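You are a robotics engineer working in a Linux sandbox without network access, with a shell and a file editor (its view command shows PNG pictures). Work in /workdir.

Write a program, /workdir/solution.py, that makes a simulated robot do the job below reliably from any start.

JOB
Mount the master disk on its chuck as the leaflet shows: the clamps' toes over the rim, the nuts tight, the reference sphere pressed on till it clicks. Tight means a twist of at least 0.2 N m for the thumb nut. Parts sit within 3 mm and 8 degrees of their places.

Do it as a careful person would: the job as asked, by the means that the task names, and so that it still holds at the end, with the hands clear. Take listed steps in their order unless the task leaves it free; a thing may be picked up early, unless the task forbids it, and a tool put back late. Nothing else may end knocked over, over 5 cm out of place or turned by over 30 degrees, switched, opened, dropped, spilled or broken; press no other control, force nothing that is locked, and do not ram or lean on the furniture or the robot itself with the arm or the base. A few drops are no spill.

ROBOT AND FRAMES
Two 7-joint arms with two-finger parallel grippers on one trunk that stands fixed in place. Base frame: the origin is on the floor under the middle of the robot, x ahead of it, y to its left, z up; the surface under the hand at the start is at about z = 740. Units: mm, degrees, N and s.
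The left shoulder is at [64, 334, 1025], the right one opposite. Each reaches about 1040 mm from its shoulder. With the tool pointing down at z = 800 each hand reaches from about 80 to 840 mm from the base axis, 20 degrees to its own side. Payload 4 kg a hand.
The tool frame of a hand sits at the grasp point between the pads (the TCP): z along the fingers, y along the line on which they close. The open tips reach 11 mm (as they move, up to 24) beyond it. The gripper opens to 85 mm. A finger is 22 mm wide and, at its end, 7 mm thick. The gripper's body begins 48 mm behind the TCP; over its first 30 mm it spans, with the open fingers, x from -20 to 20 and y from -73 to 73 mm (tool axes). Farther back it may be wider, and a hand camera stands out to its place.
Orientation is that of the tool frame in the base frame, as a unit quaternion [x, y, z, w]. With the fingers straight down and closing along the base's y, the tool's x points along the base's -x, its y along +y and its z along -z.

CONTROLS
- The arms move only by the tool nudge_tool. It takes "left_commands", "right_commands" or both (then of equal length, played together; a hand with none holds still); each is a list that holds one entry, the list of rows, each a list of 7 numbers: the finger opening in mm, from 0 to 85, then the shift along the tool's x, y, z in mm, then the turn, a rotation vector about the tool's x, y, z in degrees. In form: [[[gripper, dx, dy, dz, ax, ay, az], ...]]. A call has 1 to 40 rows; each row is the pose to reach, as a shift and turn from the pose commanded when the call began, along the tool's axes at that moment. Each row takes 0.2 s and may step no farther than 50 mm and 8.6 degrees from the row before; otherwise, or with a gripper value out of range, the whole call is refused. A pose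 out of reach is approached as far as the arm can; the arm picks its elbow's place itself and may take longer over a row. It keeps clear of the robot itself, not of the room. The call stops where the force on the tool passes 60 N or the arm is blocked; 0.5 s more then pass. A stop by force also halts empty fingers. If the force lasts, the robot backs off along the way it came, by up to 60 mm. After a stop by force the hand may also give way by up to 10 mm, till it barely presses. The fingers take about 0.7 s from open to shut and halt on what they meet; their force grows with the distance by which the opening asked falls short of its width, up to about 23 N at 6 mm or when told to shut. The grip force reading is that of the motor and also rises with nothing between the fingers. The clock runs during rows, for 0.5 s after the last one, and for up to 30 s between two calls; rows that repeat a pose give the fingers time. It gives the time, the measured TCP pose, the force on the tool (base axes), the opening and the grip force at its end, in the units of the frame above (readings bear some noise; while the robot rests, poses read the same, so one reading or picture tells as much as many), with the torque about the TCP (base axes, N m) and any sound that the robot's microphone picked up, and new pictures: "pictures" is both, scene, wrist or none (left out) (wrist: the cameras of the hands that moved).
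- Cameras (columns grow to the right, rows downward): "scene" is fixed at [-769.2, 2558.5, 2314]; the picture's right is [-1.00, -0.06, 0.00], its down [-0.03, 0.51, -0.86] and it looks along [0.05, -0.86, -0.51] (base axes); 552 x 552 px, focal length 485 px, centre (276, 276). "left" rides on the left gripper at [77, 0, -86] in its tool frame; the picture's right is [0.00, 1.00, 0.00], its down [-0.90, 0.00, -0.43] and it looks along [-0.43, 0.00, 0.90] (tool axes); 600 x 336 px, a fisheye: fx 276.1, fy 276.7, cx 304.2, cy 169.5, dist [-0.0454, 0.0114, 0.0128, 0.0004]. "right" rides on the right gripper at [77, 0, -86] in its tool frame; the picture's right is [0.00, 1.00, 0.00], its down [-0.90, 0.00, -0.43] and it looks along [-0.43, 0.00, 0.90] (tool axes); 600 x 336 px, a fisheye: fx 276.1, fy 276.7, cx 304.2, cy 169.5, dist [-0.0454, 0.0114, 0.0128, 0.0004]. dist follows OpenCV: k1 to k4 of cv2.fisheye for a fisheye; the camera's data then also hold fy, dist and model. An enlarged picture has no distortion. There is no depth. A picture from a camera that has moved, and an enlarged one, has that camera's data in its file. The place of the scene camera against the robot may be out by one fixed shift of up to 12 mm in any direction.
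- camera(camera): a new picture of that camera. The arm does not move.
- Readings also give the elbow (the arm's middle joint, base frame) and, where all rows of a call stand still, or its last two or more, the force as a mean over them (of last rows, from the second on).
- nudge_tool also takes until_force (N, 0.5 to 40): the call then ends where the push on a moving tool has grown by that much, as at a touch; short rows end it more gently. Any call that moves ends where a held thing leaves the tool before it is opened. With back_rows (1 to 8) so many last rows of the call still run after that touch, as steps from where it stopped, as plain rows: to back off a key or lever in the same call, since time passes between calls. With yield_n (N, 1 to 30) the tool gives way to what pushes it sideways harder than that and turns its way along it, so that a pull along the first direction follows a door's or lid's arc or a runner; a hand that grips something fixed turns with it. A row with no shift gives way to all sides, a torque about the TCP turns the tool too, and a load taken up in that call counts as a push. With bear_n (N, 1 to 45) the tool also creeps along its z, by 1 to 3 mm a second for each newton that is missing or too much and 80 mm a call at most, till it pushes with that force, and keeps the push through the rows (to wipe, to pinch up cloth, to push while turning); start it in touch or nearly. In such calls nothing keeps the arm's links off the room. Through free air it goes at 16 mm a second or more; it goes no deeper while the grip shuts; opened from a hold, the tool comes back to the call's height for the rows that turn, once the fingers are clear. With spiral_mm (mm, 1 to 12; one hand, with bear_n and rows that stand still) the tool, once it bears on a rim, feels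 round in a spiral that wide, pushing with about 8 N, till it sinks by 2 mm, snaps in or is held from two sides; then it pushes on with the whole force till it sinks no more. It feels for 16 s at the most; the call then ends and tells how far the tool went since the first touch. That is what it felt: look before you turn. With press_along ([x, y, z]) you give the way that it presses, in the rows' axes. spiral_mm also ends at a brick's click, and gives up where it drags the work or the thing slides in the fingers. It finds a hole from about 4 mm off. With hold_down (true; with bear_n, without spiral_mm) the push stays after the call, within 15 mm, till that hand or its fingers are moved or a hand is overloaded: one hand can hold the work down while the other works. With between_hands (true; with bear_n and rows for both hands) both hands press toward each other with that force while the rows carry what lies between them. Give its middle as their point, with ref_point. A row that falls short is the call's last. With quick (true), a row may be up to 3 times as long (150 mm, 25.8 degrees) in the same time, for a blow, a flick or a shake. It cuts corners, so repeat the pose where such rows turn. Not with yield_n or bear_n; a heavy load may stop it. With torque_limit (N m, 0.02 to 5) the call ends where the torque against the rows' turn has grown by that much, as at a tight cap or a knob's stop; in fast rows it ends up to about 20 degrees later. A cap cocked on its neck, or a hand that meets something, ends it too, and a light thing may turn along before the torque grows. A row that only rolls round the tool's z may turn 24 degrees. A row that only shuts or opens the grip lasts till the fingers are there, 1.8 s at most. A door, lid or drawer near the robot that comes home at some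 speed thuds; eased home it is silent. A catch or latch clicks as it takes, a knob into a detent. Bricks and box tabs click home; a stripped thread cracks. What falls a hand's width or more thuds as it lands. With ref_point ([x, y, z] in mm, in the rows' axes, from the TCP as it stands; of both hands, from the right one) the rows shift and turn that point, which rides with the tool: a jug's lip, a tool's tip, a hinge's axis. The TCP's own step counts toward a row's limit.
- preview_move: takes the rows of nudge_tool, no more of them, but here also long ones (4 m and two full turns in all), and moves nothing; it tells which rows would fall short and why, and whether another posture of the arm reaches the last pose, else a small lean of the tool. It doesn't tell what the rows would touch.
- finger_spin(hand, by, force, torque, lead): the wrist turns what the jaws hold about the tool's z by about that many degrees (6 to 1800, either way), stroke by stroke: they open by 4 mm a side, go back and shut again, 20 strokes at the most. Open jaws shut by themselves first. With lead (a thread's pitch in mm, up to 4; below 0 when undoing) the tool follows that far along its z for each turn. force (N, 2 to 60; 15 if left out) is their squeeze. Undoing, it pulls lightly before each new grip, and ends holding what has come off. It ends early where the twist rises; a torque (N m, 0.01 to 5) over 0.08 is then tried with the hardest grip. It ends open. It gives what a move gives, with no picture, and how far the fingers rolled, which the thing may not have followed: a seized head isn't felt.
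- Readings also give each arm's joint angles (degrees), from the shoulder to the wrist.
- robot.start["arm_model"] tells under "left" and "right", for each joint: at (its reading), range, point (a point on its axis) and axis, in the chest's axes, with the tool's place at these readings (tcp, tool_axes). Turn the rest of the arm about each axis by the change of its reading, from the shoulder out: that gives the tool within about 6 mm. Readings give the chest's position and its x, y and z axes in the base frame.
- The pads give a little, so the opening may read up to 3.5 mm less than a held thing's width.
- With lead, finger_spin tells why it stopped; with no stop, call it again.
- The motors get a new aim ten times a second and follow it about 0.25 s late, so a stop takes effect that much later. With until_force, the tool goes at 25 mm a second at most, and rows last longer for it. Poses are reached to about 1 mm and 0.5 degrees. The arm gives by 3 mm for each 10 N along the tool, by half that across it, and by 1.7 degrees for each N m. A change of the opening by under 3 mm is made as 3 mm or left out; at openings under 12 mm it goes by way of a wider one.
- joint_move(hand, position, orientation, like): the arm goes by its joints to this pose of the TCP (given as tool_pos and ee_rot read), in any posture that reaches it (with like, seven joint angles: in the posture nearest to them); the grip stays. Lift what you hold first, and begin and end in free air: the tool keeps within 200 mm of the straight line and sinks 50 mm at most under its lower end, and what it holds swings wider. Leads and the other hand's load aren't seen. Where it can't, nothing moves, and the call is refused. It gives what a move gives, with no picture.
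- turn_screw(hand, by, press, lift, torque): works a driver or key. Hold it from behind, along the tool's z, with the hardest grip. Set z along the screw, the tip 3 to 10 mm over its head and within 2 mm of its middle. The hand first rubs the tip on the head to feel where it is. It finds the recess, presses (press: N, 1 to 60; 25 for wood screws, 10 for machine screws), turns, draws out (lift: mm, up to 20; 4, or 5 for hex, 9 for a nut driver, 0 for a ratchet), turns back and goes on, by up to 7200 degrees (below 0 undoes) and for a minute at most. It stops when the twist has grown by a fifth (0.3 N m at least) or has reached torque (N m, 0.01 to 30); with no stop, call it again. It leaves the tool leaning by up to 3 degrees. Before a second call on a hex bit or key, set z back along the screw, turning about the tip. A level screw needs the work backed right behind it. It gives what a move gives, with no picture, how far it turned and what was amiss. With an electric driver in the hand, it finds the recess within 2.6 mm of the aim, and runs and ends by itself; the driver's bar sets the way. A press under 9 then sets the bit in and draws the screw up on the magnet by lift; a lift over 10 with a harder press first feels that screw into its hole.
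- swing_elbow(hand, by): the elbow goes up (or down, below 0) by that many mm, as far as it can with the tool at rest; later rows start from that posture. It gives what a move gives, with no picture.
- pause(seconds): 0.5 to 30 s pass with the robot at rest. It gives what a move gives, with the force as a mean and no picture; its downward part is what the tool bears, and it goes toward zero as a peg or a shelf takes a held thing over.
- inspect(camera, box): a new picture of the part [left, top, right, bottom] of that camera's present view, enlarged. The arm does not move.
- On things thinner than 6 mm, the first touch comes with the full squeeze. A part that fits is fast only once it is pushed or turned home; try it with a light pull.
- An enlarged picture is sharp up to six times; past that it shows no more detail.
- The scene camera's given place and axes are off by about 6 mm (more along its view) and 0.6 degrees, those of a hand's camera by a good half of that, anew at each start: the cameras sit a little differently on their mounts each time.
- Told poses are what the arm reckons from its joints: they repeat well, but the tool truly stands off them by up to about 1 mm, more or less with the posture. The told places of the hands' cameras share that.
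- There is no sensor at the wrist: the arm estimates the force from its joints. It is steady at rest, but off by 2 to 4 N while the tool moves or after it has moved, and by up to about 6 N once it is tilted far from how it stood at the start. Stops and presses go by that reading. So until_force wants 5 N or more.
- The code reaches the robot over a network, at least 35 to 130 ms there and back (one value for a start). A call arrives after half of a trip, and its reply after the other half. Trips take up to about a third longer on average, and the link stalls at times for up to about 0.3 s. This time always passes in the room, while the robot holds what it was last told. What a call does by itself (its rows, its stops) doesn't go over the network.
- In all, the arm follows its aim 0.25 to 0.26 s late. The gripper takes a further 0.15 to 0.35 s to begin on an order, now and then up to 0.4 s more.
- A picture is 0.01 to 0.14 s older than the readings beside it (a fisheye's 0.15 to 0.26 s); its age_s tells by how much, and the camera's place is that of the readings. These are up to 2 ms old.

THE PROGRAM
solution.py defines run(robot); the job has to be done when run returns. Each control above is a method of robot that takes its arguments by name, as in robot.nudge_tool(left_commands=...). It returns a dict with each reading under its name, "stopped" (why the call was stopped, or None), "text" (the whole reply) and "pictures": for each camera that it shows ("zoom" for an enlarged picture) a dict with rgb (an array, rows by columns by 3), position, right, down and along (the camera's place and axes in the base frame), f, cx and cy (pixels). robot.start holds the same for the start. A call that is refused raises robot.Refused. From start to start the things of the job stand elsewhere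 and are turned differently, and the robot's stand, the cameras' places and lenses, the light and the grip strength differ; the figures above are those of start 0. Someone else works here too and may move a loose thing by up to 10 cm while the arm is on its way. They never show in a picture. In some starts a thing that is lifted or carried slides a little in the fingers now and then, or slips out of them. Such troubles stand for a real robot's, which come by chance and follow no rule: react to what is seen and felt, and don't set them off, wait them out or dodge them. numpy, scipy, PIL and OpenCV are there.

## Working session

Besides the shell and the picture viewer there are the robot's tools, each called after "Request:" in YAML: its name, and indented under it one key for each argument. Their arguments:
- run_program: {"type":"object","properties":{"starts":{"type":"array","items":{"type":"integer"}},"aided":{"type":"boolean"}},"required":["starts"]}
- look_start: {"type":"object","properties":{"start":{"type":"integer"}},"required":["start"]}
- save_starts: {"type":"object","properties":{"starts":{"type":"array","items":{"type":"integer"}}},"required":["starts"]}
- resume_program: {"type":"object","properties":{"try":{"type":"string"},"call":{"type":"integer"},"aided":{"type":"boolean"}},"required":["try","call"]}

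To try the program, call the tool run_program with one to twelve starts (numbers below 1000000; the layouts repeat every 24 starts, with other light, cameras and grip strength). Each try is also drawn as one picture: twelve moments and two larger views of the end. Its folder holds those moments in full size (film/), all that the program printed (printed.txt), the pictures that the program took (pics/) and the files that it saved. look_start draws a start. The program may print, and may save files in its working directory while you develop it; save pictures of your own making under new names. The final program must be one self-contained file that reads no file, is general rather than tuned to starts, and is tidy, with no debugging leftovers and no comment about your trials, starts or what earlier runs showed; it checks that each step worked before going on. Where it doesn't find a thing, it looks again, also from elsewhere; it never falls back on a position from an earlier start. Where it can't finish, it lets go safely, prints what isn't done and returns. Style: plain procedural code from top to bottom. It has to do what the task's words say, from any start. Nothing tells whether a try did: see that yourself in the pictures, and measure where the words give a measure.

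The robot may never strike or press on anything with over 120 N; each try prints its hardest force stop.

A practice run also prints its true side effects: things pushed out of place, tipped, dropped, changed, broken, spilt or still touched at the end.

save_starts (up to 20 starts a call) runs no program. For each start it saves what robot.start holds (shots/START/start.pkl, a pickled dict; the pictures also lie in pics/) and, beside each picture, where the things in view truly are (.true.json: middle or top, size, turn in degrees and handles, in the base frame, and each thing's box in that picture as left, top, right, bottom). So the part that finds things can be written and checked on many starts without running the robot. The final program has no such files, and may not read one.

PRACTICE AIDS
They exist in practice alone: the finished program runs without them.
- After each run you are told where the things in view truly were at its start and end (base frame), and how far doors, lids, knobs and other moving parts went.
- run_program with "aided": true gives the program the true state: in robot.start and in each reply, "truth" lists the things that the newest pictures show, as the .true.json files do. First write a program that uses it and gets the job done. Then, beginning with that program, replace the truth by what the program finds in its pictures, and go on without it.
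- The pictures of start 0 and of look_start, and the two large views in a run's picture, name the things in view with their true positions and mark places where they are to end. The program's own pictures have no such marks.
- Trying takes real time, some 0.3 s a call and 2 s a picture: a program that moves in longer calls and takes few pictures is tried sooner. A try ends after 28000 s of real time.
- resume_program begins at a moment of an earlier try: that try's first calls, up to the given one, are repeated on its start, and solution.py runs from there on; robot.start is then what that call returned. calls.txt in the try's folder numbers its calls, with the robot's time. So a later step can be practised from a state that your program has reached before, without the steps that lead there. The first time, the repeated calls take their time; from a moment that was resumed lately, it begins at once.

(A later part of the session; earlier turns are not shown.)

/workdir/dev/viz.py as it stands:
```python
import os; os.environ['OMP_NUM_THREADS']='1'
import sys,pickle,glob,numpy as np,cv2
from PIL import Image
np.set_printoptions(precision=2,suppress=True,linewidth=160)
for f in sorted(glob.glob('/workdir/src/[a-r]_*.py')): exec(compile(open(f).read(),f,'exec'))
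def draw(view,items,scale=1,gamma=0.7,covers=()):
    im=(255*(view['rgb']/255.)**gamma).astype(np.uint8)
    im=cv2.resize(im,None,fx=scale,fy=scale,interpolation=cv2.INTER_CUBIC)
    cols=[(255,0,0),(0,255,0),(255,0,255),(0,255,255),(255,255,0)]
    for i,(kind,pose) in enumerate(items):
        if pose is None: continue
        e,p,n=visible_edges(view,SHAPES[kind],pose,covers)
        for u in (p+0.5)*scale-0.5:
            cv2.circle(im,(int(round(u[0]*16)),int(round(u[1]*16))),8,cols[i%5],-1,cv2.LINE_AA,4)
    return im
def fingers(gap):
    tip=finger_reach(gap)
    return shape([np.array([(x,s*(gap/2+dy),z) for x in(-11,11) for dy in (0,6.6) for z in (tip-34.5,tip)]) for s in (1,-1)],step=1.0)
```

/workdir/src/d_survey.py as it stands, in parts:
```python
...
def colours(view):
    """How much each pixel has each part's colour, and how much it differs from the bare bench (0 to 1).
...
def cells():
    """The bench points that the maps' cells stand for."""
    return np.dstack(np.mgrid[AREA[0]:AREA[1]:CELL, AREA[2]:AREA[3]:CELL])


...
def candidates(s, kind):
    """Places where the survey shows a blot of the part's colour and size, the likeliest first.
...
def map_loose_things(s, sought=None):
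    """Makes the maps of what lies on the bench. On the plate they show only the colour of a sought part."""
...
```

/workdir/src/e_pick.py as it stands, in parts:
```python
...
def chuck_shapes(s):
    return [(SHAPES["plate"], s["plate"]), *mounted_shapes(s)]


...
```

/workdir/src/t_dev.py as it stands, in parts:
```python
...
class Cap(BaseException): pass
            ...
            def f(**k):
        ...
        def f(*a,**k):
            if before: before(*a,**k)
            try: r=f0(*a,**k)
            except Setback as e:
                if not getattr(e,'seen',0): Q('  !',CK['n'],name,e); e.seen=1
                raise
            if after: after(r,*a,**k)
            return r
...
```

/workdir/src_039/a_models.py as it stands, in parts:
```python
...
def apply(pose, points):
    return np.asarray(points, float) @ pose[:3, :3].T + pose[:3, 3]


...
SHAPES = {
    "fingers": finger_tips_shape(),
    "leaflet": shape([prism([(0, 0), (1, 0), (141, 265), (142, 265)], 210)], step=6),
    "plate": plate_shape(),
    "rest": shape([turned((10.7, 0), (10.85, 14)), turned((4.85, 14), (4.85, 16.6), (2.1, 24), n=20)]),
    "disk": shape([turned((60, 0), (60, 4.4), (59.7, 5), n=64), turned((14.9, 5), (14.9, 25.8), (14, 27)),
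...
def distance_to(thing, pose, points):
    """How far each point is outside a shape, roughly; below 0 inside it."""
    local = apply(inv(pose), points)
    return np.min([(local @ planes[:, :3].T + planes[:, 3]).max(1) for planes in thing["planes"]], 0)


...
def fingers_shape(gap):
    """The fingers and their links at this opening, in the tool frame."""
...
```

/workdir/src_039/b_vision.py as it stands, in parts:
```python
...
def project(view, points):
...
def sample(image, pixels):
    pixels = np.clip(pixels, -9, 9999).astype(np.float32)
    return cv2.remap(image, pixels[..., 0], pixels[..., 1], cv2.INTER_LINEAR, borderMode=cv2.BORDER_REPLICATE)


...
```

Request:
run_program:
  starts: [230,26,27,29,36,43,141]
  aided: true

```text
start 230: the program ran to its end; ended at 2356 s after 1004 calls; force stops 0; side effects: none; picture: runs/040_start230/film.png
truly, at the start (base frame, mm): chuck plate middle [668.0, -444.0, 765.0], turned -75.0 degrees; disk rest middle [498.0, -152.0, 752.0], turned 100.0 degrees; disk rest middle [519.0, -238.0, 752.0], turned 16.0 degrees; disk rest middle [442.0, -365.0, 752.0], turned -68.0 degrees; master disk middle [629.0, -223.0, 765.0], turned 172.0 degrees; toe clamp middle [499.0, -602.0, 753.0], turned -84.0 degrees; toe clamp middle [503.0, -356.0, 753.0], turned 51.0 degrees; toe clamp middle [608.0, -643.0, 753.0], turned 0.0 degrees; thumb nut middle [646.0, -789.0, 747.0], turned -98.0 degrees; thumb nut middle [458.0, -675.0, 747.0], turned -18.0 degrees; thumb nut middle [756.0, -717.0, 747.0], turned -143.0 degrees; reference sphere middle [534.0, -683.0, 750.0], turned 133.0 degrees; slotted holder middle [550.0, -100.0, 757.0], turned -90.0 degrees; gold flat middle [598.0, -15.0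, 768.0], turned -90.0 degrees; slotted holder middle [620.0, -100.0, 757.0], turned -90.0 degrees; blue lens middle [636.0, -15.0, 768.0], turned -90.0 degrees
truly, at the end (base frame, mm): chuck plate middle [668.0, -444.0, 765.0], turned -75.0 degrees; disk rest middle [685.0, -380.0, 768.0], turned 86.0 degrees; disk rest middle [605.0, -461.0, 768.0], turned 8.0 degrees; disk rest middle [715.0, -490.0, 768.0], turned -77.0 degrees; master disk middle [667.0, -443.0, 787.0], turned 145.0 degrees; toe clamp middle [616.0, -393.0, 769.0], turned 135.0 degrees; toe clamp middle [649.0, -515.0, 769.0], turned -105.0 degrees; toe clamp middle [739.0, -425.0, 769.0], turned 15.0 degrees; thumb nut middle [647.0, -523.0, 790.0], turned -1.0 degrees; thumb nut middle [746.0, -423.0, 790.0], turned 167.0 degrees; thumb nut middle [610.0, -387.0, 790.0], turned 61.0 degrees; reference sphere middle [667.0, -443.0, 816.0], turned 115.0 degrees; leaflet middle [914.0, -463.0, 873.0], turned -92.0 degrees; disk pad middle [604.0, -223.0, 744.0], turned 88.0 degrees; slotted holder middle [690.0, -100.0, 757.0], turned -90.0 degrees; slotted holder middle [620.0, -100.0, 757.0], turned -90.0 degrees
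  ! 124 pick the part slipped out of the fingers
Setback with the disk: the part slipped out of the fingers.
  ! 239 pick the part slipped out of the fingers
Setback with the clamp: the part slipped out of the fingers.
  ! 305 set_down the part slipped out of the fingers
Setback with the clamp: the part slipped out of the fingers.
  ! 756 pick the part slipped out of the fingers
Setback with the nut: the part slipped out of the fingers.

start 26: the program ran to its end; ended at 1663 s after 822 calls; force stops 0; side effects: none; picture: runs/040_start26/film.png
truly, at the start (base frame, mm): chuck plate middle [659.0, -351.0, 765.0], turned -90.0 degrees; disk rest middle [539.0, -187.0, 752.0], turned 163.0 degrees; disk rest middle [493.0, -394.0, 752.0], turned -116.0 degrees; disk rest middle [435.0, -223.0, 752.0], turned -111.0 degrees; master disk middle [736.0, -156.0, 763.0], turned 169.0 degrees; toe clamp middle [583.0, -494.0, 753.0], turned -77.0 degrees; toe clamp middle [431.0, -393.0, 753.0], turned 140.0 degrees; toe clamp middle [843.0, -651.0, 753.0], turned -29.0 degrees; thumb nut middle [571.0, -552.0, 747.0], turned 154.0 degrees; thumb nut middle [508.0, -525.0, 747.0], turned 7.0 degrees; thumb nut middle [485.0, -686.0, 747.0], turned -168.0 degrees; reference sphere middle [456.0, -450.0, 750.0], turned 151.0 degrees; slotted holder middle [550.0, -50.0, 757.0], turned -90.0 degrees; gold flat middle [598.0, 35.0, 768.0], turned -90.0 degrees; slotted holder middle [620.0, -50.0, 757.0], turned -90.0 degrees; blue lens middle [636.0, 35.0, 768.0], turned -90.0 degrees
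truly, at the end (base frame, mm): chuck plate middle [659.0, -351.0, 765.0], turned -90.0 degrees; disk rest middle [692.0, -294.0, 768.0], turned 156.0 degrees; disk rest middle [692.0, -408.0, 768.0], turned -118.0 degrees; disk rest middle [594.0, -351.0, 768.0], turned -123.0 degrees; master disk middle [659.0, -352.0, 787.0], turned 157.0 degrees; toe clamp middle [732.0, -351.0, 769.0], turned 0.0 degrees; toe clamp middle [623.0, -289.0, 769.0], turned 120.0 degrees; toe clamp middle [623.0, -415.0, 769.0], turned -120.0 degrees; thumb nut middle [571.0, -552.0, 747.0], turned 154.0 degrees; thumb nut middle [421.0, -560.0, 747.0], turned 115.0 degrees; thumb nut middle [485.0, -686.0, 747.0], turned -168.0 degrees; reference sphere middle [481.0, -460.0, 759.0], turned -35.0 degrees; disk pad middle [665.0, -190.0, 744.0], turned 90.0 degrees; breadboard middle [655.0, 235.0, 752.0], turned -90.0 degrees; gold flat middle [598.0, 35.0, 768.0], turned -90.0 degrees; slotted holder middle [550.0, -50.0, 757.0], turned -90.0 degrees
got nut attempt 0
got nut attempt 0
  ! 477 pick the part slipped out of the fingers
got nut attempt 1
got nut attempt 0
got sphere attempt 0
got sphere attempt 0
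got sphere attempt 0

start 27: the program ran to its end; ended at 1475 s after 740 calls; force stops 0; side effects: none; picture: runs/040_start27/film.png
truly, at the start (base frame, mm): chuck plate middle [601.0, -420.0, 765.0], turned -83.0 degrees; disk rest middle [406.0, -212.0, 752.0], turned 179.0 degrees; disk rest middle [328.0, -304.0, 752.0], turned 79.0 degrees; disk rest middle [445.0, -403.0, 752.0], turned -102.0 degrees; master disk middle [526.0, -218.0, 765.0], turned -89.0 degrees; toe clamp middle [421.0, -570.0, 753.0], turned -53.0 degrees; toe clamp middle [743.0, -418.0, 753.0], turned 104.0 degrees; toe clamp middle [625.0, -645.0, 753.0], turned 8.0 degrees; thumb nut middle [420.0, -467.0, 747.0], turned -52.0 degrees; thumb nut middle [657.0, -598.0, 747.0], turned -36.0 degrees; thumb nut middle [557.0, -609.0, 747.0], turned -138.0 degrees; reference sphere middle [361.0, -537.0, 750.0], turned -47.0 degrees; gold flat middle [548.0, -15.0, 768.0], turned -90.0 degrees; blue lens middle [586.0, -15.0, 768.0], turned -90.0 degrees; white screen middle [624.0, -15.0, 768.0], turned -90.0 degrees; green mirror middle [662.0, -15.0, 768.0], turned -90.0 degrees
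truly, at the end (base frame, mm): chuck plate middle [601.0, -420.0, 765.0], turned -83.0 degrees; disk rest middle [536.0, -428.0, 768.0], turned 143.0 degrees; disk rest middle [628.0, -360.0, 768.0], turned 67.0 degrees; disk rest middle [641.0, -472.0, 768.0], turned -110.0 degrees; master disk middle [602.0, -420.0, 787.0], turned -109.0 degrees; toe clamp middle [558.0, -362.0, 769.0], turned 126.0 degrees; toe clamp middle [674.0, -411.0, 769.0], turned 6.0 degrees; toe clamp middle [572.0, -487.0, 769.0], turned -113.0 degrees; thumb nut middle [440.0, -641.0, 747.0], turned -100.0 degrees; thumb nut middle [657.0, -598.0, 747.0], turned -36.0 degrees; thumb nut middle [557.0, -609.0, 747.0], turned -138.0 degrees; reference sphere middle [487.0, -396.0, 759.0], turned 51.0 degrees; disk pad middle [543.0, -239.0, 744.0], turned 95.0 degrees; leaflet middle [869.0, -450.0, 873.0], turned -90.0 degrees; slotted holder middle [570.0, -100.0, 757.0], turned -90.0 degrees; slotted holder middle [500.0, -100.0, 757.0], turned -90.0 degrees
  ! 312 set_down the part slipped out of the fingers
Setback with the clamp: the part slipped out of the fingers.
got nut attempt 0
got nut attempt 0
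got nut attempt 0
got nut attempt 0
got sphere attempt 0
NONE sphere attempt 0

start 29: the program ran to its end; ended at 1308 s after 647 calls; force stops 0; side effects: none; picture: runs/040_start29/film.png
truly, at the start (base frame, mm): chuck plate middle [617.0, -385.0, 765.0], turned -82.0 degrees; disk rest middle [429.0, -220.0, 752.0], turned -73.0 degrees; disk rest middle [407.0, -296.0, 752.0], turned -47.0 degrees; disk rest middle [416.0, -125.0, 752.0], turned 132.0 degrees; master disk middle [556.0, -187.0, 765.0], turned 88.0 degrees; toe clamp middle [592.0, -572.0, 753.0], turned 161.0 degrees; toe clamp middle [811.0, -653.0, 753.0], turned -101.0 degrees; toe clamp middle [530.0, -571.0, 753.0], turned -73.0 degrees; thumb nut middle [406.0, -549.0, 747.0], turned -66.0 degrees; thumb nut middle [709.0, -575.0, 747.0], turned 1.0 degrees; thumb nut middle [459.0, -453.0, 747.0], turned -124.0 degrees; reference sphere middle [527.0, -638.0, 750.0], turned -117.0 degrees; slotted holder middle [500.0, -50.0, 757.0], turned -90.0 degrees; gold flat middle [548.0, 35.0, 768.0], turned -90.0 degrees; slotted holder middle [570.0, -50.0, 757.0], turned -90.0 degrees; blue lens middle [586.0, 35.0, 768.0], turned -90.0 degrees
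truly, at the end (base frame, mm): chuck plate middle [617.0, -385.0, 765.0], turned -82.0 degrees; disk rest middle [552.0, -394.0, 768.0], turned -90.0 degrees; disk rest middle [658.0, -436.0, 768.0], turned -66.0 degrees; disk rest middle [641.0, -324.0, 768.0], turned 107.0 degrees; master disk middle [616.0, -385.0, 787.0], turned 73.0 degrees; toe clamp middle [590.0, -453.0, 769.0], turned -112.0 degrees; toe clamp middle [689.0, -375.0, 769.0], turned 9.0 degrees; toe clamp middle [572.0, -329.0, 769.0], turned 128.0 degrees; thumb nut middle [406.0, -549.0, 747.0], turned -66.0 degrees; thumb nut middle [709.0, -575.0, 747.0], turned 1.0 degrees; thumb nut middle [420.0, -680.0, 747.0], turned -152.0 degrees; reference sphere middle [520.0, -580.0, 759.0], turned 97.0 degrees; breadboard middle [605.0, 235.0, 752.0], turned -90.0 degrees; gold flat middle [548.0, 35.0, 768.0], turned -90.0 degrees; blue lens middle [586.0, 35.0, 768.0], turned -90.0 degrees; disk pad middle [556.0, -187.0, 744.0], turned 88.0 degrees
got nut attempt 0
got nut attempt 0
got nut attempt 0
got nut attempt 0
got sphere attempt 0
got sphere attempt 0
got sphere attempt 0

start 36: the program ran to its end; ended at 1268 s after 663 calls; force stops 0; side effects: none; picture: runs/040_start36/film.png
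truly, at the start (base frame, mm): chuck plate middle [597.0, -465.0, 765.0], turned -1.0 degrees; disk rest middle [340.0, -383.0, 752.0], turned -85.0 degrees; disk rest middle [419.0, -355.0, 752.0], turned 70.0 degrees; disk rest middle [640.0, -157.0, 752.0], turned -150.0 degrees; master disk middle [505.0, -206.0, 765.0], turned 106.0 degrees; toe clamp middle [410.0, -658.0, 753.0], turned -7.0 degrees; toe clamp middle [669.0, -646.0, 753.0], turned 163.0 degrees; toe clamp middle [444.0, -441.0, 753.0], turned -106.0 degrees; thumb nut middle [565.0, -693.0, 747.0], turned -169.0 degrees; thumb nut middle [615.0, -707.0, 747.0], turned 49.0 degrees; thumb nut middle [731.0, -455.0, 747.0], turned 20.0 degrees; reference sphere middle [591.0, -621.0, 750.0], turned -19.0 degrees; slotted holder middle [500.0, -50.0, 757.0], turned -90.0 degrees; gold flat middle [548.0, 35.0, 768.0], turned -90.0 degrees; slotted holder middle [570.0, -50.0, 757.0], turned -90.0 degrees; blue lens middle [586.0, 35.0, 768.0], turned -90.0 degrees
truly, at the end (base frame, mm): chuck plate middle [597.0, -465.0, 765.0], turned -2.0 degrees; disk rest middle [655.0, -434.0, 768.0], turned -90.0 degrees; disk rest middle [595.0, -530.0, 768.0], turned 51.0 degrees; disk rest middle [541.0, -431.0, 768.0], turned -170.0 degrees; master disk middle [597.0, -465.0, 787.0], turned 82.0 degrees; toe clamp middle [659.0, -503.0, 769.0], turned -31.0 degrees; toe clamp middle [599.0, -392.0, 769.0], turned 88.0 degrees; toe clamp middle [533.0, -499.0, 769.0], turned -151.0 degrees; thumb nut middle [565.0, -693.0, 747.0], turned -169.0 degrees; thumb nut middle [615.0, -707.0, 747.0], turned 49.0 degrees; thumb nut middle [441.0, -601.0, 747.0], turned -52.0 degrees; reference sphere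 middle [484.0, -504.0, 759.0], turned 96.0 degrees; disk pad middle [505.0, -206.0, 744.0], turned 106.0 degrees; leaflet middle [869.0, -400.0, 873.0], turned -90.0 degrees; breadboard middle [605.0, 235.0, 752.0], turned -90.0 degrees; gold flat middle [548.0, 35.0, 768.0], turned -90.0 degrees
got nut attempt 0
got nut attempt 0
got nut attempt 0
got nut attempt 0
got sphere attempt 0
got sphere attempt 0
NONE sphere attempt 0

start 43: the program ran to its end; ended at 1618 s after 836 calls; force stops 0; side effects: none; picture: runs/040_start43/film.png
truly, at the start (base frame, mm): chuck plate middle [585.0, -388.0, 765.0], turned -108.0 degrees; disk rest middle [742.0, -411.0, 752.0], turned -168.0 degrees; disk rest middle [522.0, -159.0, 752.0], turned 126.0 degrees; disk rest middle [391.0, -426.0, 752.0], turned 158.0 degrees; master disk middle [412.0, -182.0, 757.0], turned 91.0 degrees; toe clamp middle [733.0, -616.0, 753.0], turned 85.0 degrees; toe clamp middle [466.0, -672.0, 753.0], turned -77.0 degrees; toe clamp middle [548.0, -708.0, 753.0], turned 175.0 degrees; thumb nut middle [544.0, -572.0, 747.0], turned 29.0 degrees; thumb nut middle [640.0, -563.0, 747.0], turned 9.0 degrees; thumb nut middle [685.0, -664.0, 747.0], turned -37.0 degrees; reference sphere middle [525.0, -631.0, 750.0], turned -54.0 degrees; slotted holder middle [500.0, -50.0, 757.0], turned -90.0 degrees; gold flat middle [548.0, 35.0, 768.0], turned -90.0 degrees; slotted holder middle [570.0, -50.0, 757.0], turned -90.0 degrees; blue lens middle [586.0, 35.0, 768.0], turned -90.0 degrees
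truly, at the end (base frame, mm): chuck plate middle [585.0, -388.0, 765.0], turned -108.0 degrees; disk rest middle [634.0, -344.0, 768.0], turned -150.0 degrees; disk rest middle [523.0, -368.0, 768.0], turned 113.0 degrees; disk rest middle [598.0, -452.0, 768.0], turned 165.0 degrees; master disk middle [585.0, -387.0, 787.0], turned 60.0 degrees; toe clamp middle [653.0, -410.0, 769.0], turned -18.0 degrees; toe clamp middle [531.0, -436.0, 769.0], turned -138.0 degrees; toe clamp middle [570.0, -317.0, 769.0], turned 102.0 degrees; thumb nut middle [544.0, -572.0, 747.0], turned 29.0 degrees; thumb nut middle [421.0, -560.0, 747.0], turned -13.0 degrees; thumb nut middle [685.0, -664.0, 747.0], turned -37.0 degrees; reference sphere middle [528.0, -491.0, 762.0], turned 100.0 degrees; disk pad middle [615.0, -190.0, 744.0], turned 90.0 degrees; leaflet middle [869.0, -400.0, 873.0], turned -90.0 degrees; breadboard middle [605.0, 235.0, 752.0], turned -90.0 degrees; gold flat middle [548.0, 35.0, 768.0], turned -90.0 degrees
  ! 147 pick the fingers didn't close on the clamp
Setback with the clamp: the fingers didn't close on the clamp.
got nut attempt 0
got nut attempt 0
got nut attempt 0
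  ! 431 pick the fingers met something above the nut
got nut attempt 1
got sphere attempt 0
  ! 630 pick the sphere isn't where it was
  ! 687 pick the sphere isn't where it was
  ! 721 pick the sphere isn't where it was
  ! 778 pick the sphere isn't where it was
  ! 835 pick the sphere isn't where it was
FAILED sphere

start 141: the program ran to its end; ended at 1430 s after 742 calls; force stops 0; side effects: none; picture: runs/040_start141/film.png
truly, at the start (base frame, mm): chuck plate middle [652.0, -392.0, 765.0], turned -87.0 degrees; disk rest middle [446.0, -314.0, 752.0], turned -179.0 degrees; disk rest middle [501.0, -277.0, 752.0], turned -131.0 degrees; disk rest middle [396.0, -545.0, 752.0], turned -179.0 degrees; master disk middle [618.0, -159.0, 763.0], turned -96.0 degrees; toe clamp middle [468.0, -469.0, 753.0], turned 112.0 degrees; toe clamp middle [382.0, -416.0, 753.0], turned 25.0 degrees; toe clamp middle [587.0, -549.0, 753.0], turned -146.0 degrees; thumb nut middle [651.0, -562.0, 747.0], turned -109.0 degrees; thumb nut middle [499.0, -539.0, 747.0], turned -4.0 degrees; thumb nut middle [602.0, -615.0, 747.0], turned -139.0 degrees; reference sphere middle [421.0, -705.0, 750.0], turned 61.0 degrees; slotted holder middle [570.0, -50.0, 757.0], turned -90.0 degrees; slotted holder middle [500.0, -50.0, 757.0], turned -90.0 degrees; gold flat middle [548.0, 35.0, 768.0], turned -90.0 degrees; blue lens middle [586.0, 35.0, 768.0], turned -90.0 degrees
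truly, at the end (base frame, mm): chuck plate middle [652.0, -392.0, 765.0], turned -87.0 degrees; disk rest middle [587.0, -395.0, 768.0], turned 164.0 degrees; disk rest middle [688.0, -447.0, 768.0], turned -151.0 degrees; disk rest middle [683.0, -333.0, 768.0], turned -144.0 degrees; master disk middle [652.0, -392.0, 787.0], turned -111.0 degrees; toe clamp middle [613.0, -331.0, 769.0], turned 122.0 degrees; toe clamp middle [620.0, -456.0, 769.0], turned -117.0 degrees; toe clamp middle [725.0, -388.0, 769.0], turned 3.0 degrees; thumb nut middle [651.0, -562.0, 747.0], turned -109.0 degrees; thumb nut middle [501.0, -560.0, 747.0], turned -32.0 degrees; thumb nut middle [602.0, -615.0, 747.0], turned -139.0 degrees; reference sphere middle [441.0, -660.0, 759.0], turned -110.0 degrees; breadboard middle [605.0, 235.0, 752.0], turned -90.0 degrees; gold flat middle [548.0, 35.0, 768.0], turned -90.0 degrees; blue lens middle [586.0, 35.0, 768.0], turned -90.0 degrees; white screen middle [624.0, 35.0, 768.0], turned -90.0 degrees
  ! 144 pick the fingers didn't close on the clamp
Setback with the clamp: the fingers didn't close on the clamp.
got nut attempt 0
got nut attempt 0
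  ! 386 pick the fingers met something above the nut
got nut attempt 1
got nut attempt 0
got sphere attempt 0
got sphere attempt 0
got sphere attempt 0
```

```bash
cd /workdir && for s in 27 36; do echo "== $s"; tac runs/040_start$s/log.txt | awk '{print} /RIM sphere/{exit}' | tac | grep -v "plate again\|joint_move" | cut -c1-130 | head -24; done; echo == 43; tac runs/040_start43/log.txt | awk '{print} /RIM sphere/{exit}' | tac | grep -v "plate again\|joint_move" | cut -c1-130 | head -22; cat dev/ov.py | head -30
```

```text
== 27
 RIM sphere 168 0 118.0
 survey 0.0 call 688
 survey 40 call 712
 survey -40 call 735
NONE sphere attempt 0
grip force 42.8 joints [-62.7, 2.2, -32.2, 35.2, -128.4, 10.9, -157.7] [60.2, 72.7, 79.7, 140.7, 23.4, 89.3, 112.7]
== 36
 RIM sphere 199 0 120.0
 survey 0.0 call 611
 survey 40 call 635
 survey -40 call 658
NONE sphere attempt 0
grip force 24.5 joints [-53.8, 2.3, -42.7, 39.7, -122.0, 12.9, -158.3] [63.6, 68.7, 68.1, 136.8, 31.5, 89.2, 96.3]
== 43
 RIM sphere 241 32 126.0
 survey 0.0 call 593
 survey 40 call 617
 v 123 near sphere ([525.3, -495.2, 740.3], 0) 0.0
 v 123 near sphere ([529.1, -491.9, 753.4], 100) 0.47
 v 123 ANY sphere ([530.3, -482.5, 744.0], 28) 0.84 spot [528.0, -482.0]
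 plan pitch 14 turn 89 w 22 then 0 score -10.08
 v 125 near sphere ([530.9, -482.2, 744.0], 28) 0.0
  ! 630 pick the sphere isn't where it was
 survey 0.0 call 650
 survey 40 call 674
 v 140 near sphere ([525.6, -495.3, 740.3], 0) 0.0
 v 140 near sphere ([529.3, -492.0, 753.4], 100) 0.42
 v 140 ANY sphere ([530.9, -482.8, 743.7], 27) 0.9 spot [528.0, -482.0]
 plan pitch 13 turn 86 w 22 then 0 score -7.03
 v 142 near sphere ([531.2, -482.8, 743.8], 27) 0.0
  ! 687 pick the sphere isn't where it was
 survey 0.0 call 707
 v 150 near sphere ([525.5, -495.2, 740.3], 0) 0.0
 v 150 near sphere ([529.2, -491.9, 753.4], 100) 0.44
 v 150 ANY sphere ([530.7, -482.4, 743.9], 28) 0.79 spot [528.0, -480.0]
 plan pitch 14 turn 88 w 22 then 0 score -10.88
# ov.py run cols scale ids...   overlays of the best fits
exec(open('/workdir/dev/viz.py').read())
def views(d):
    L=pickle.load(open(d+'/log.pkl','rb'))
    for v in L['log']:
        v['rgb']=cv2.imdecode(v['rgb'],1); v['covers']=[(fingers_shape(round(v['gap'])),v['tool'])]
    return L
def overlay(v):
    best={}
    for k,p,sup,g in v['fits']:
        if sup>=best.get(k,(None,-1))[1]: best[k]=(p,sup)
    cov=[(SHAPES[k],v['plate']@p) for k,p in v['mounted']]+([(SHAPES[v['held']],best[v['held']][0])] if v['held'] in best else [])
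    im=draw(v,[(k,p) for k,(p,_) in best.items()],covers=cov)
    im=cv2.resize(im,(600,600)) if im.shape[0]!=600 else im
    cv2.putText(im,f"{v['id']} "+' '.join(f'{k} {x[1]:.2f}' for k,x in best.items()),(5,25),0,.8,(255,255,0),2)
    return im
def sheet(ims,cols,scale,out='/workdir/pics/m0.png'):
    while len(ims)%cols: ims.append(ims[0]*0)
    a=np.vstack([np.hstack(ims[i:i+cols]) for i in range(0,len(ims),cols)])
    Image.fromarray(cv2.resize(a,None,fx=scale,fy=scale,interpolation=cv2.INTER_AREA)).save(out)
if __name__=='__main__':
    L=views(glob.glob('/workdir/runs/'+sys.argv[1])[0])
    sheet([overlay(L['log'][int(i)]) for i in sys.argv[4:]],int(sys.argv[2]),float(sys.argv[3]))
```

```bash
cd /workdir && head -5 dev/viz.py | cut -c1-150; cat > dev/u3.py <<'EOF'
import sys,glob,pickle
exec(''.join(open(f).read() for f in sorted(glob.glob('/workdir/src/[a-r]_*.py'))))
from PIL import Image
def load(d):
    L=pickle.load(open(d+'/log.pkl','rb'))
    for v in L['log']:
        v['rgb']=cv2.imdecode(v['rgb'],1); v['covers']=[(fingers_shape(round(v['gap'])),v['tool'])]
    return L
def state(L,v): return dict(bench=L['bench'],plate=v['plate'],leaflet=L['leaflet'],mount=L['mount'],mounted=v['mounted'],bumps=[],failed=[],fresh=True)
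if __name__=='__main__':
    rows=[]
    for st,spot in ((27,(487,-396)),(36,(484,-504))):
        L=load(f'/workdir/runs/040_start{st}'); fish=[v for v in L['log'] if v.get('model')=='fisheye']
        for k in (3,2,1):
            s=state(L,fish[-1]); s['survey']=fish[len(fish)-6*k:][:6]; map_loose_things(s,'sphere')
            near=np.linalg.norm(cells()-spot,axis=2)<8; print(st,k,'mean',s['maps']['sphere'][near].mean().round(2),'max',s['maps']['sphere'][near].max().round(2),candidates(s,'sphere'))
        ims=[]
        for v in s['survey']:
            p=project(v,np.array([*spot,752.])).round().astype(int); im=np.pad(v['rgb'],((40,40),(40,40),(0,0)))
            c=im[max(p[1]+15,0):p[1]+65,max(p[0]+15,0):p[0]+65]; ims.append(cv2.resize(c,(200,200),interpolation=cv2.INTER_CUBIC) if c.size else np.zeros((200,200,3),np.uint8))
        rows.append(np.hstack(ims))
    L=load('/workdir/runs/040_start43'); ims=[]
    for i in (123,125,142):
        v=L['log'][i]; s=state(L,v); pose=max([f for f in L['log'][123 if i<140 else 140]['fits'] if f[0]=='sphere'],key=lambda f:f[2])[1]
        body=SHAPES['sphere']['solids'][0]; core=apply(pose,0.6*body+0.4*body.mean(0))
        print(i,'colour',sample(colours(v)['sphere'],project(v,core)[None]).mean(),'buried',np.any([distance_to(t,p,core)<0 for t,p in chuck_shapes(s)],0).mean(),'sup',max(f[2] for f in v['fits']))
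        ims.append(cv2.resize(v['rgb'],(400,400)))
    Image.fromarray(np.vstack(rows+[np.hstack(ims)])).save('/workdir/pics/m1.png')
EOF
python3 dev/u3.py
```

```text
import os; os.environ['OMP_NUM_THREADS']='1'
import sys,pickle,glob,numpy as np,cv2
from PIL import Image
np.set_printoptions(precision=2,suppress=True,linewidth=160)
for f in sorted(glob.glob('/workdir/src/[a-r]_*.py')): exec(compile(open(f).read(),f,'exec'))
27 3 mean 0.0 max 0.08 []
27 2 mean 0.01 max 0.25 []
27 1 mean 0.0 max 0.0 []
36 3 mean 0.01 max 0.39 []
36 2 mean 0.06 max 0.84 []
36 1 mean 0.02 max 0.59 []
123 colour 0.3283063 buried 0.0 sup 0.8362047924270241
125 colour 0.0 buried 0.0 sup 0.875
142 colour 0.0 buried 0.0 sup 0.8557692307692307
```

View /workdir/pics/m1.png

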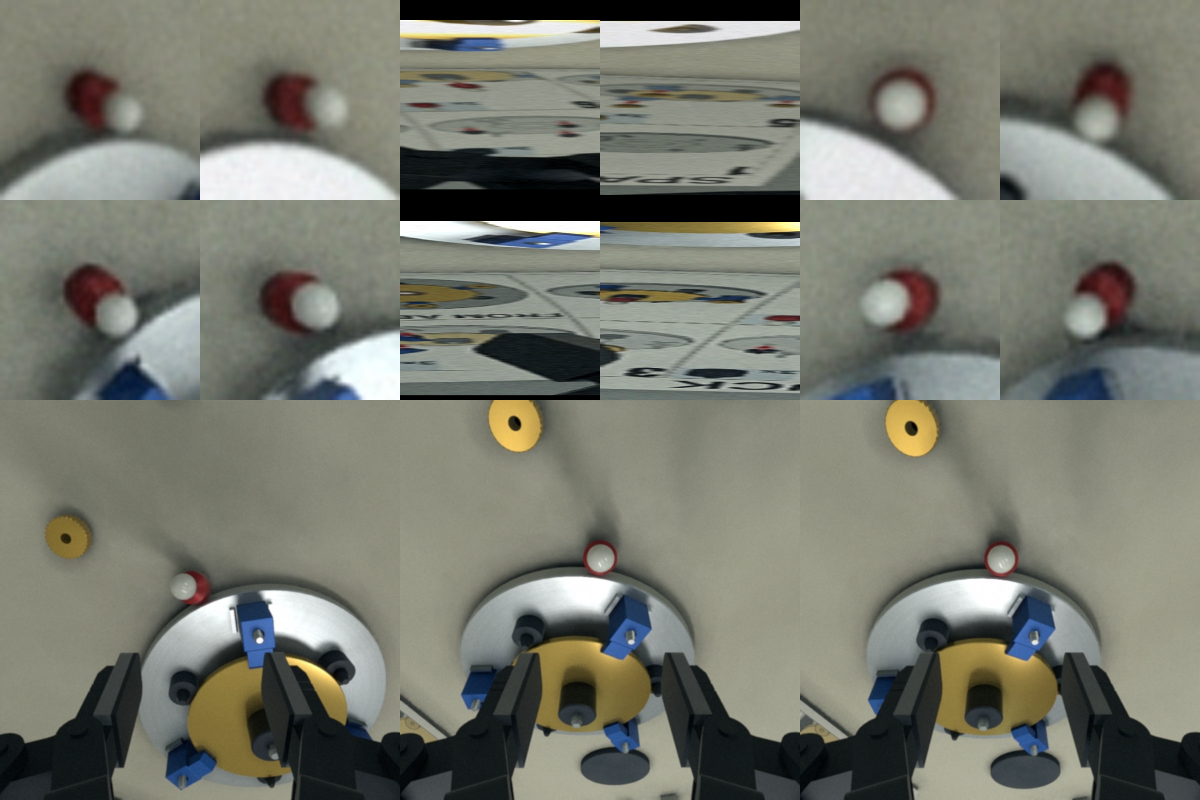

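```bash
cd /workdir; ls src src_039 dev | head -100; wc -l src/*.py; cat b.sh
```

```text
dev:
c1.py
c2.py
c3.py
c4.py
c5.py
c6.py
c7.py
c8.py
cal.pkl
cal0.pkl
core.py
e1.py
e2.py
e3.py
ed.py
fin_meas.py
final_037.py
final_039.py
g1.py
h1.py
lay.py
m1.py
m2.py
m3.py
m4.py
m5.py
m6.py
m7.py
m8.py
n1.py
n2.py
n3.py
n4.py
n5.py
ov.py
pf.py
q1.py
q2.py
q3.py
q4.py
r1.py
r2.py
r3.py
r4.py
r5.py
r6.py
r7.py
s1.py
s2.py
s3.py
s4.py
u1.py
u2.py
u3.py
viz.py
x1.py
x2.py
x3.py
x4.py
x5.py
x6.py
x7.py
x8.py
x9.py

src:
a_models.py
b_vision.py
c_arm.py
d_survey.py
e_pick.py
f_mount.py
g_run.py
t_dev.py
t_hand.py
t_run1.py
t_survey.py
t_tq.py

src_039:
a_models.py
b_vision.py
c_arm.py
d_survey.py
e_pick.py
f_mount.py
g_run.py
t_dev.py
t_hand.py
t_run1.py
t_survey.py
t_tq.py
  235 src/a_models.py
  147 src/b_vision.py
  178 src/c_arm.py
  223 src/d_survey.py
  323 src/e_pick.py
  187 src/f_mount.py
   58 src/g_run.py
  105 src/t_dev.py
   23 src/t_hand.py
   16 src/t_run1.py
   24 src/t_survey.py
   18 src/t_tq.py
 1537 total
#!/bin/bash
# b.sh [run call [experiment file]]
cd /workdir
cat src/[a-r]_*.py src/t_dev.py > solution.py
if [ -n "$1" ]; then echo "RESUME='/workdir/runs/$1/ck_$2.z'" >> solution.py; else echo "RESUME=None" >> solution.py; fi
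[ -n "$3" ] && cat $3 >> solution.py
python3 -m py_compile solution.py
```

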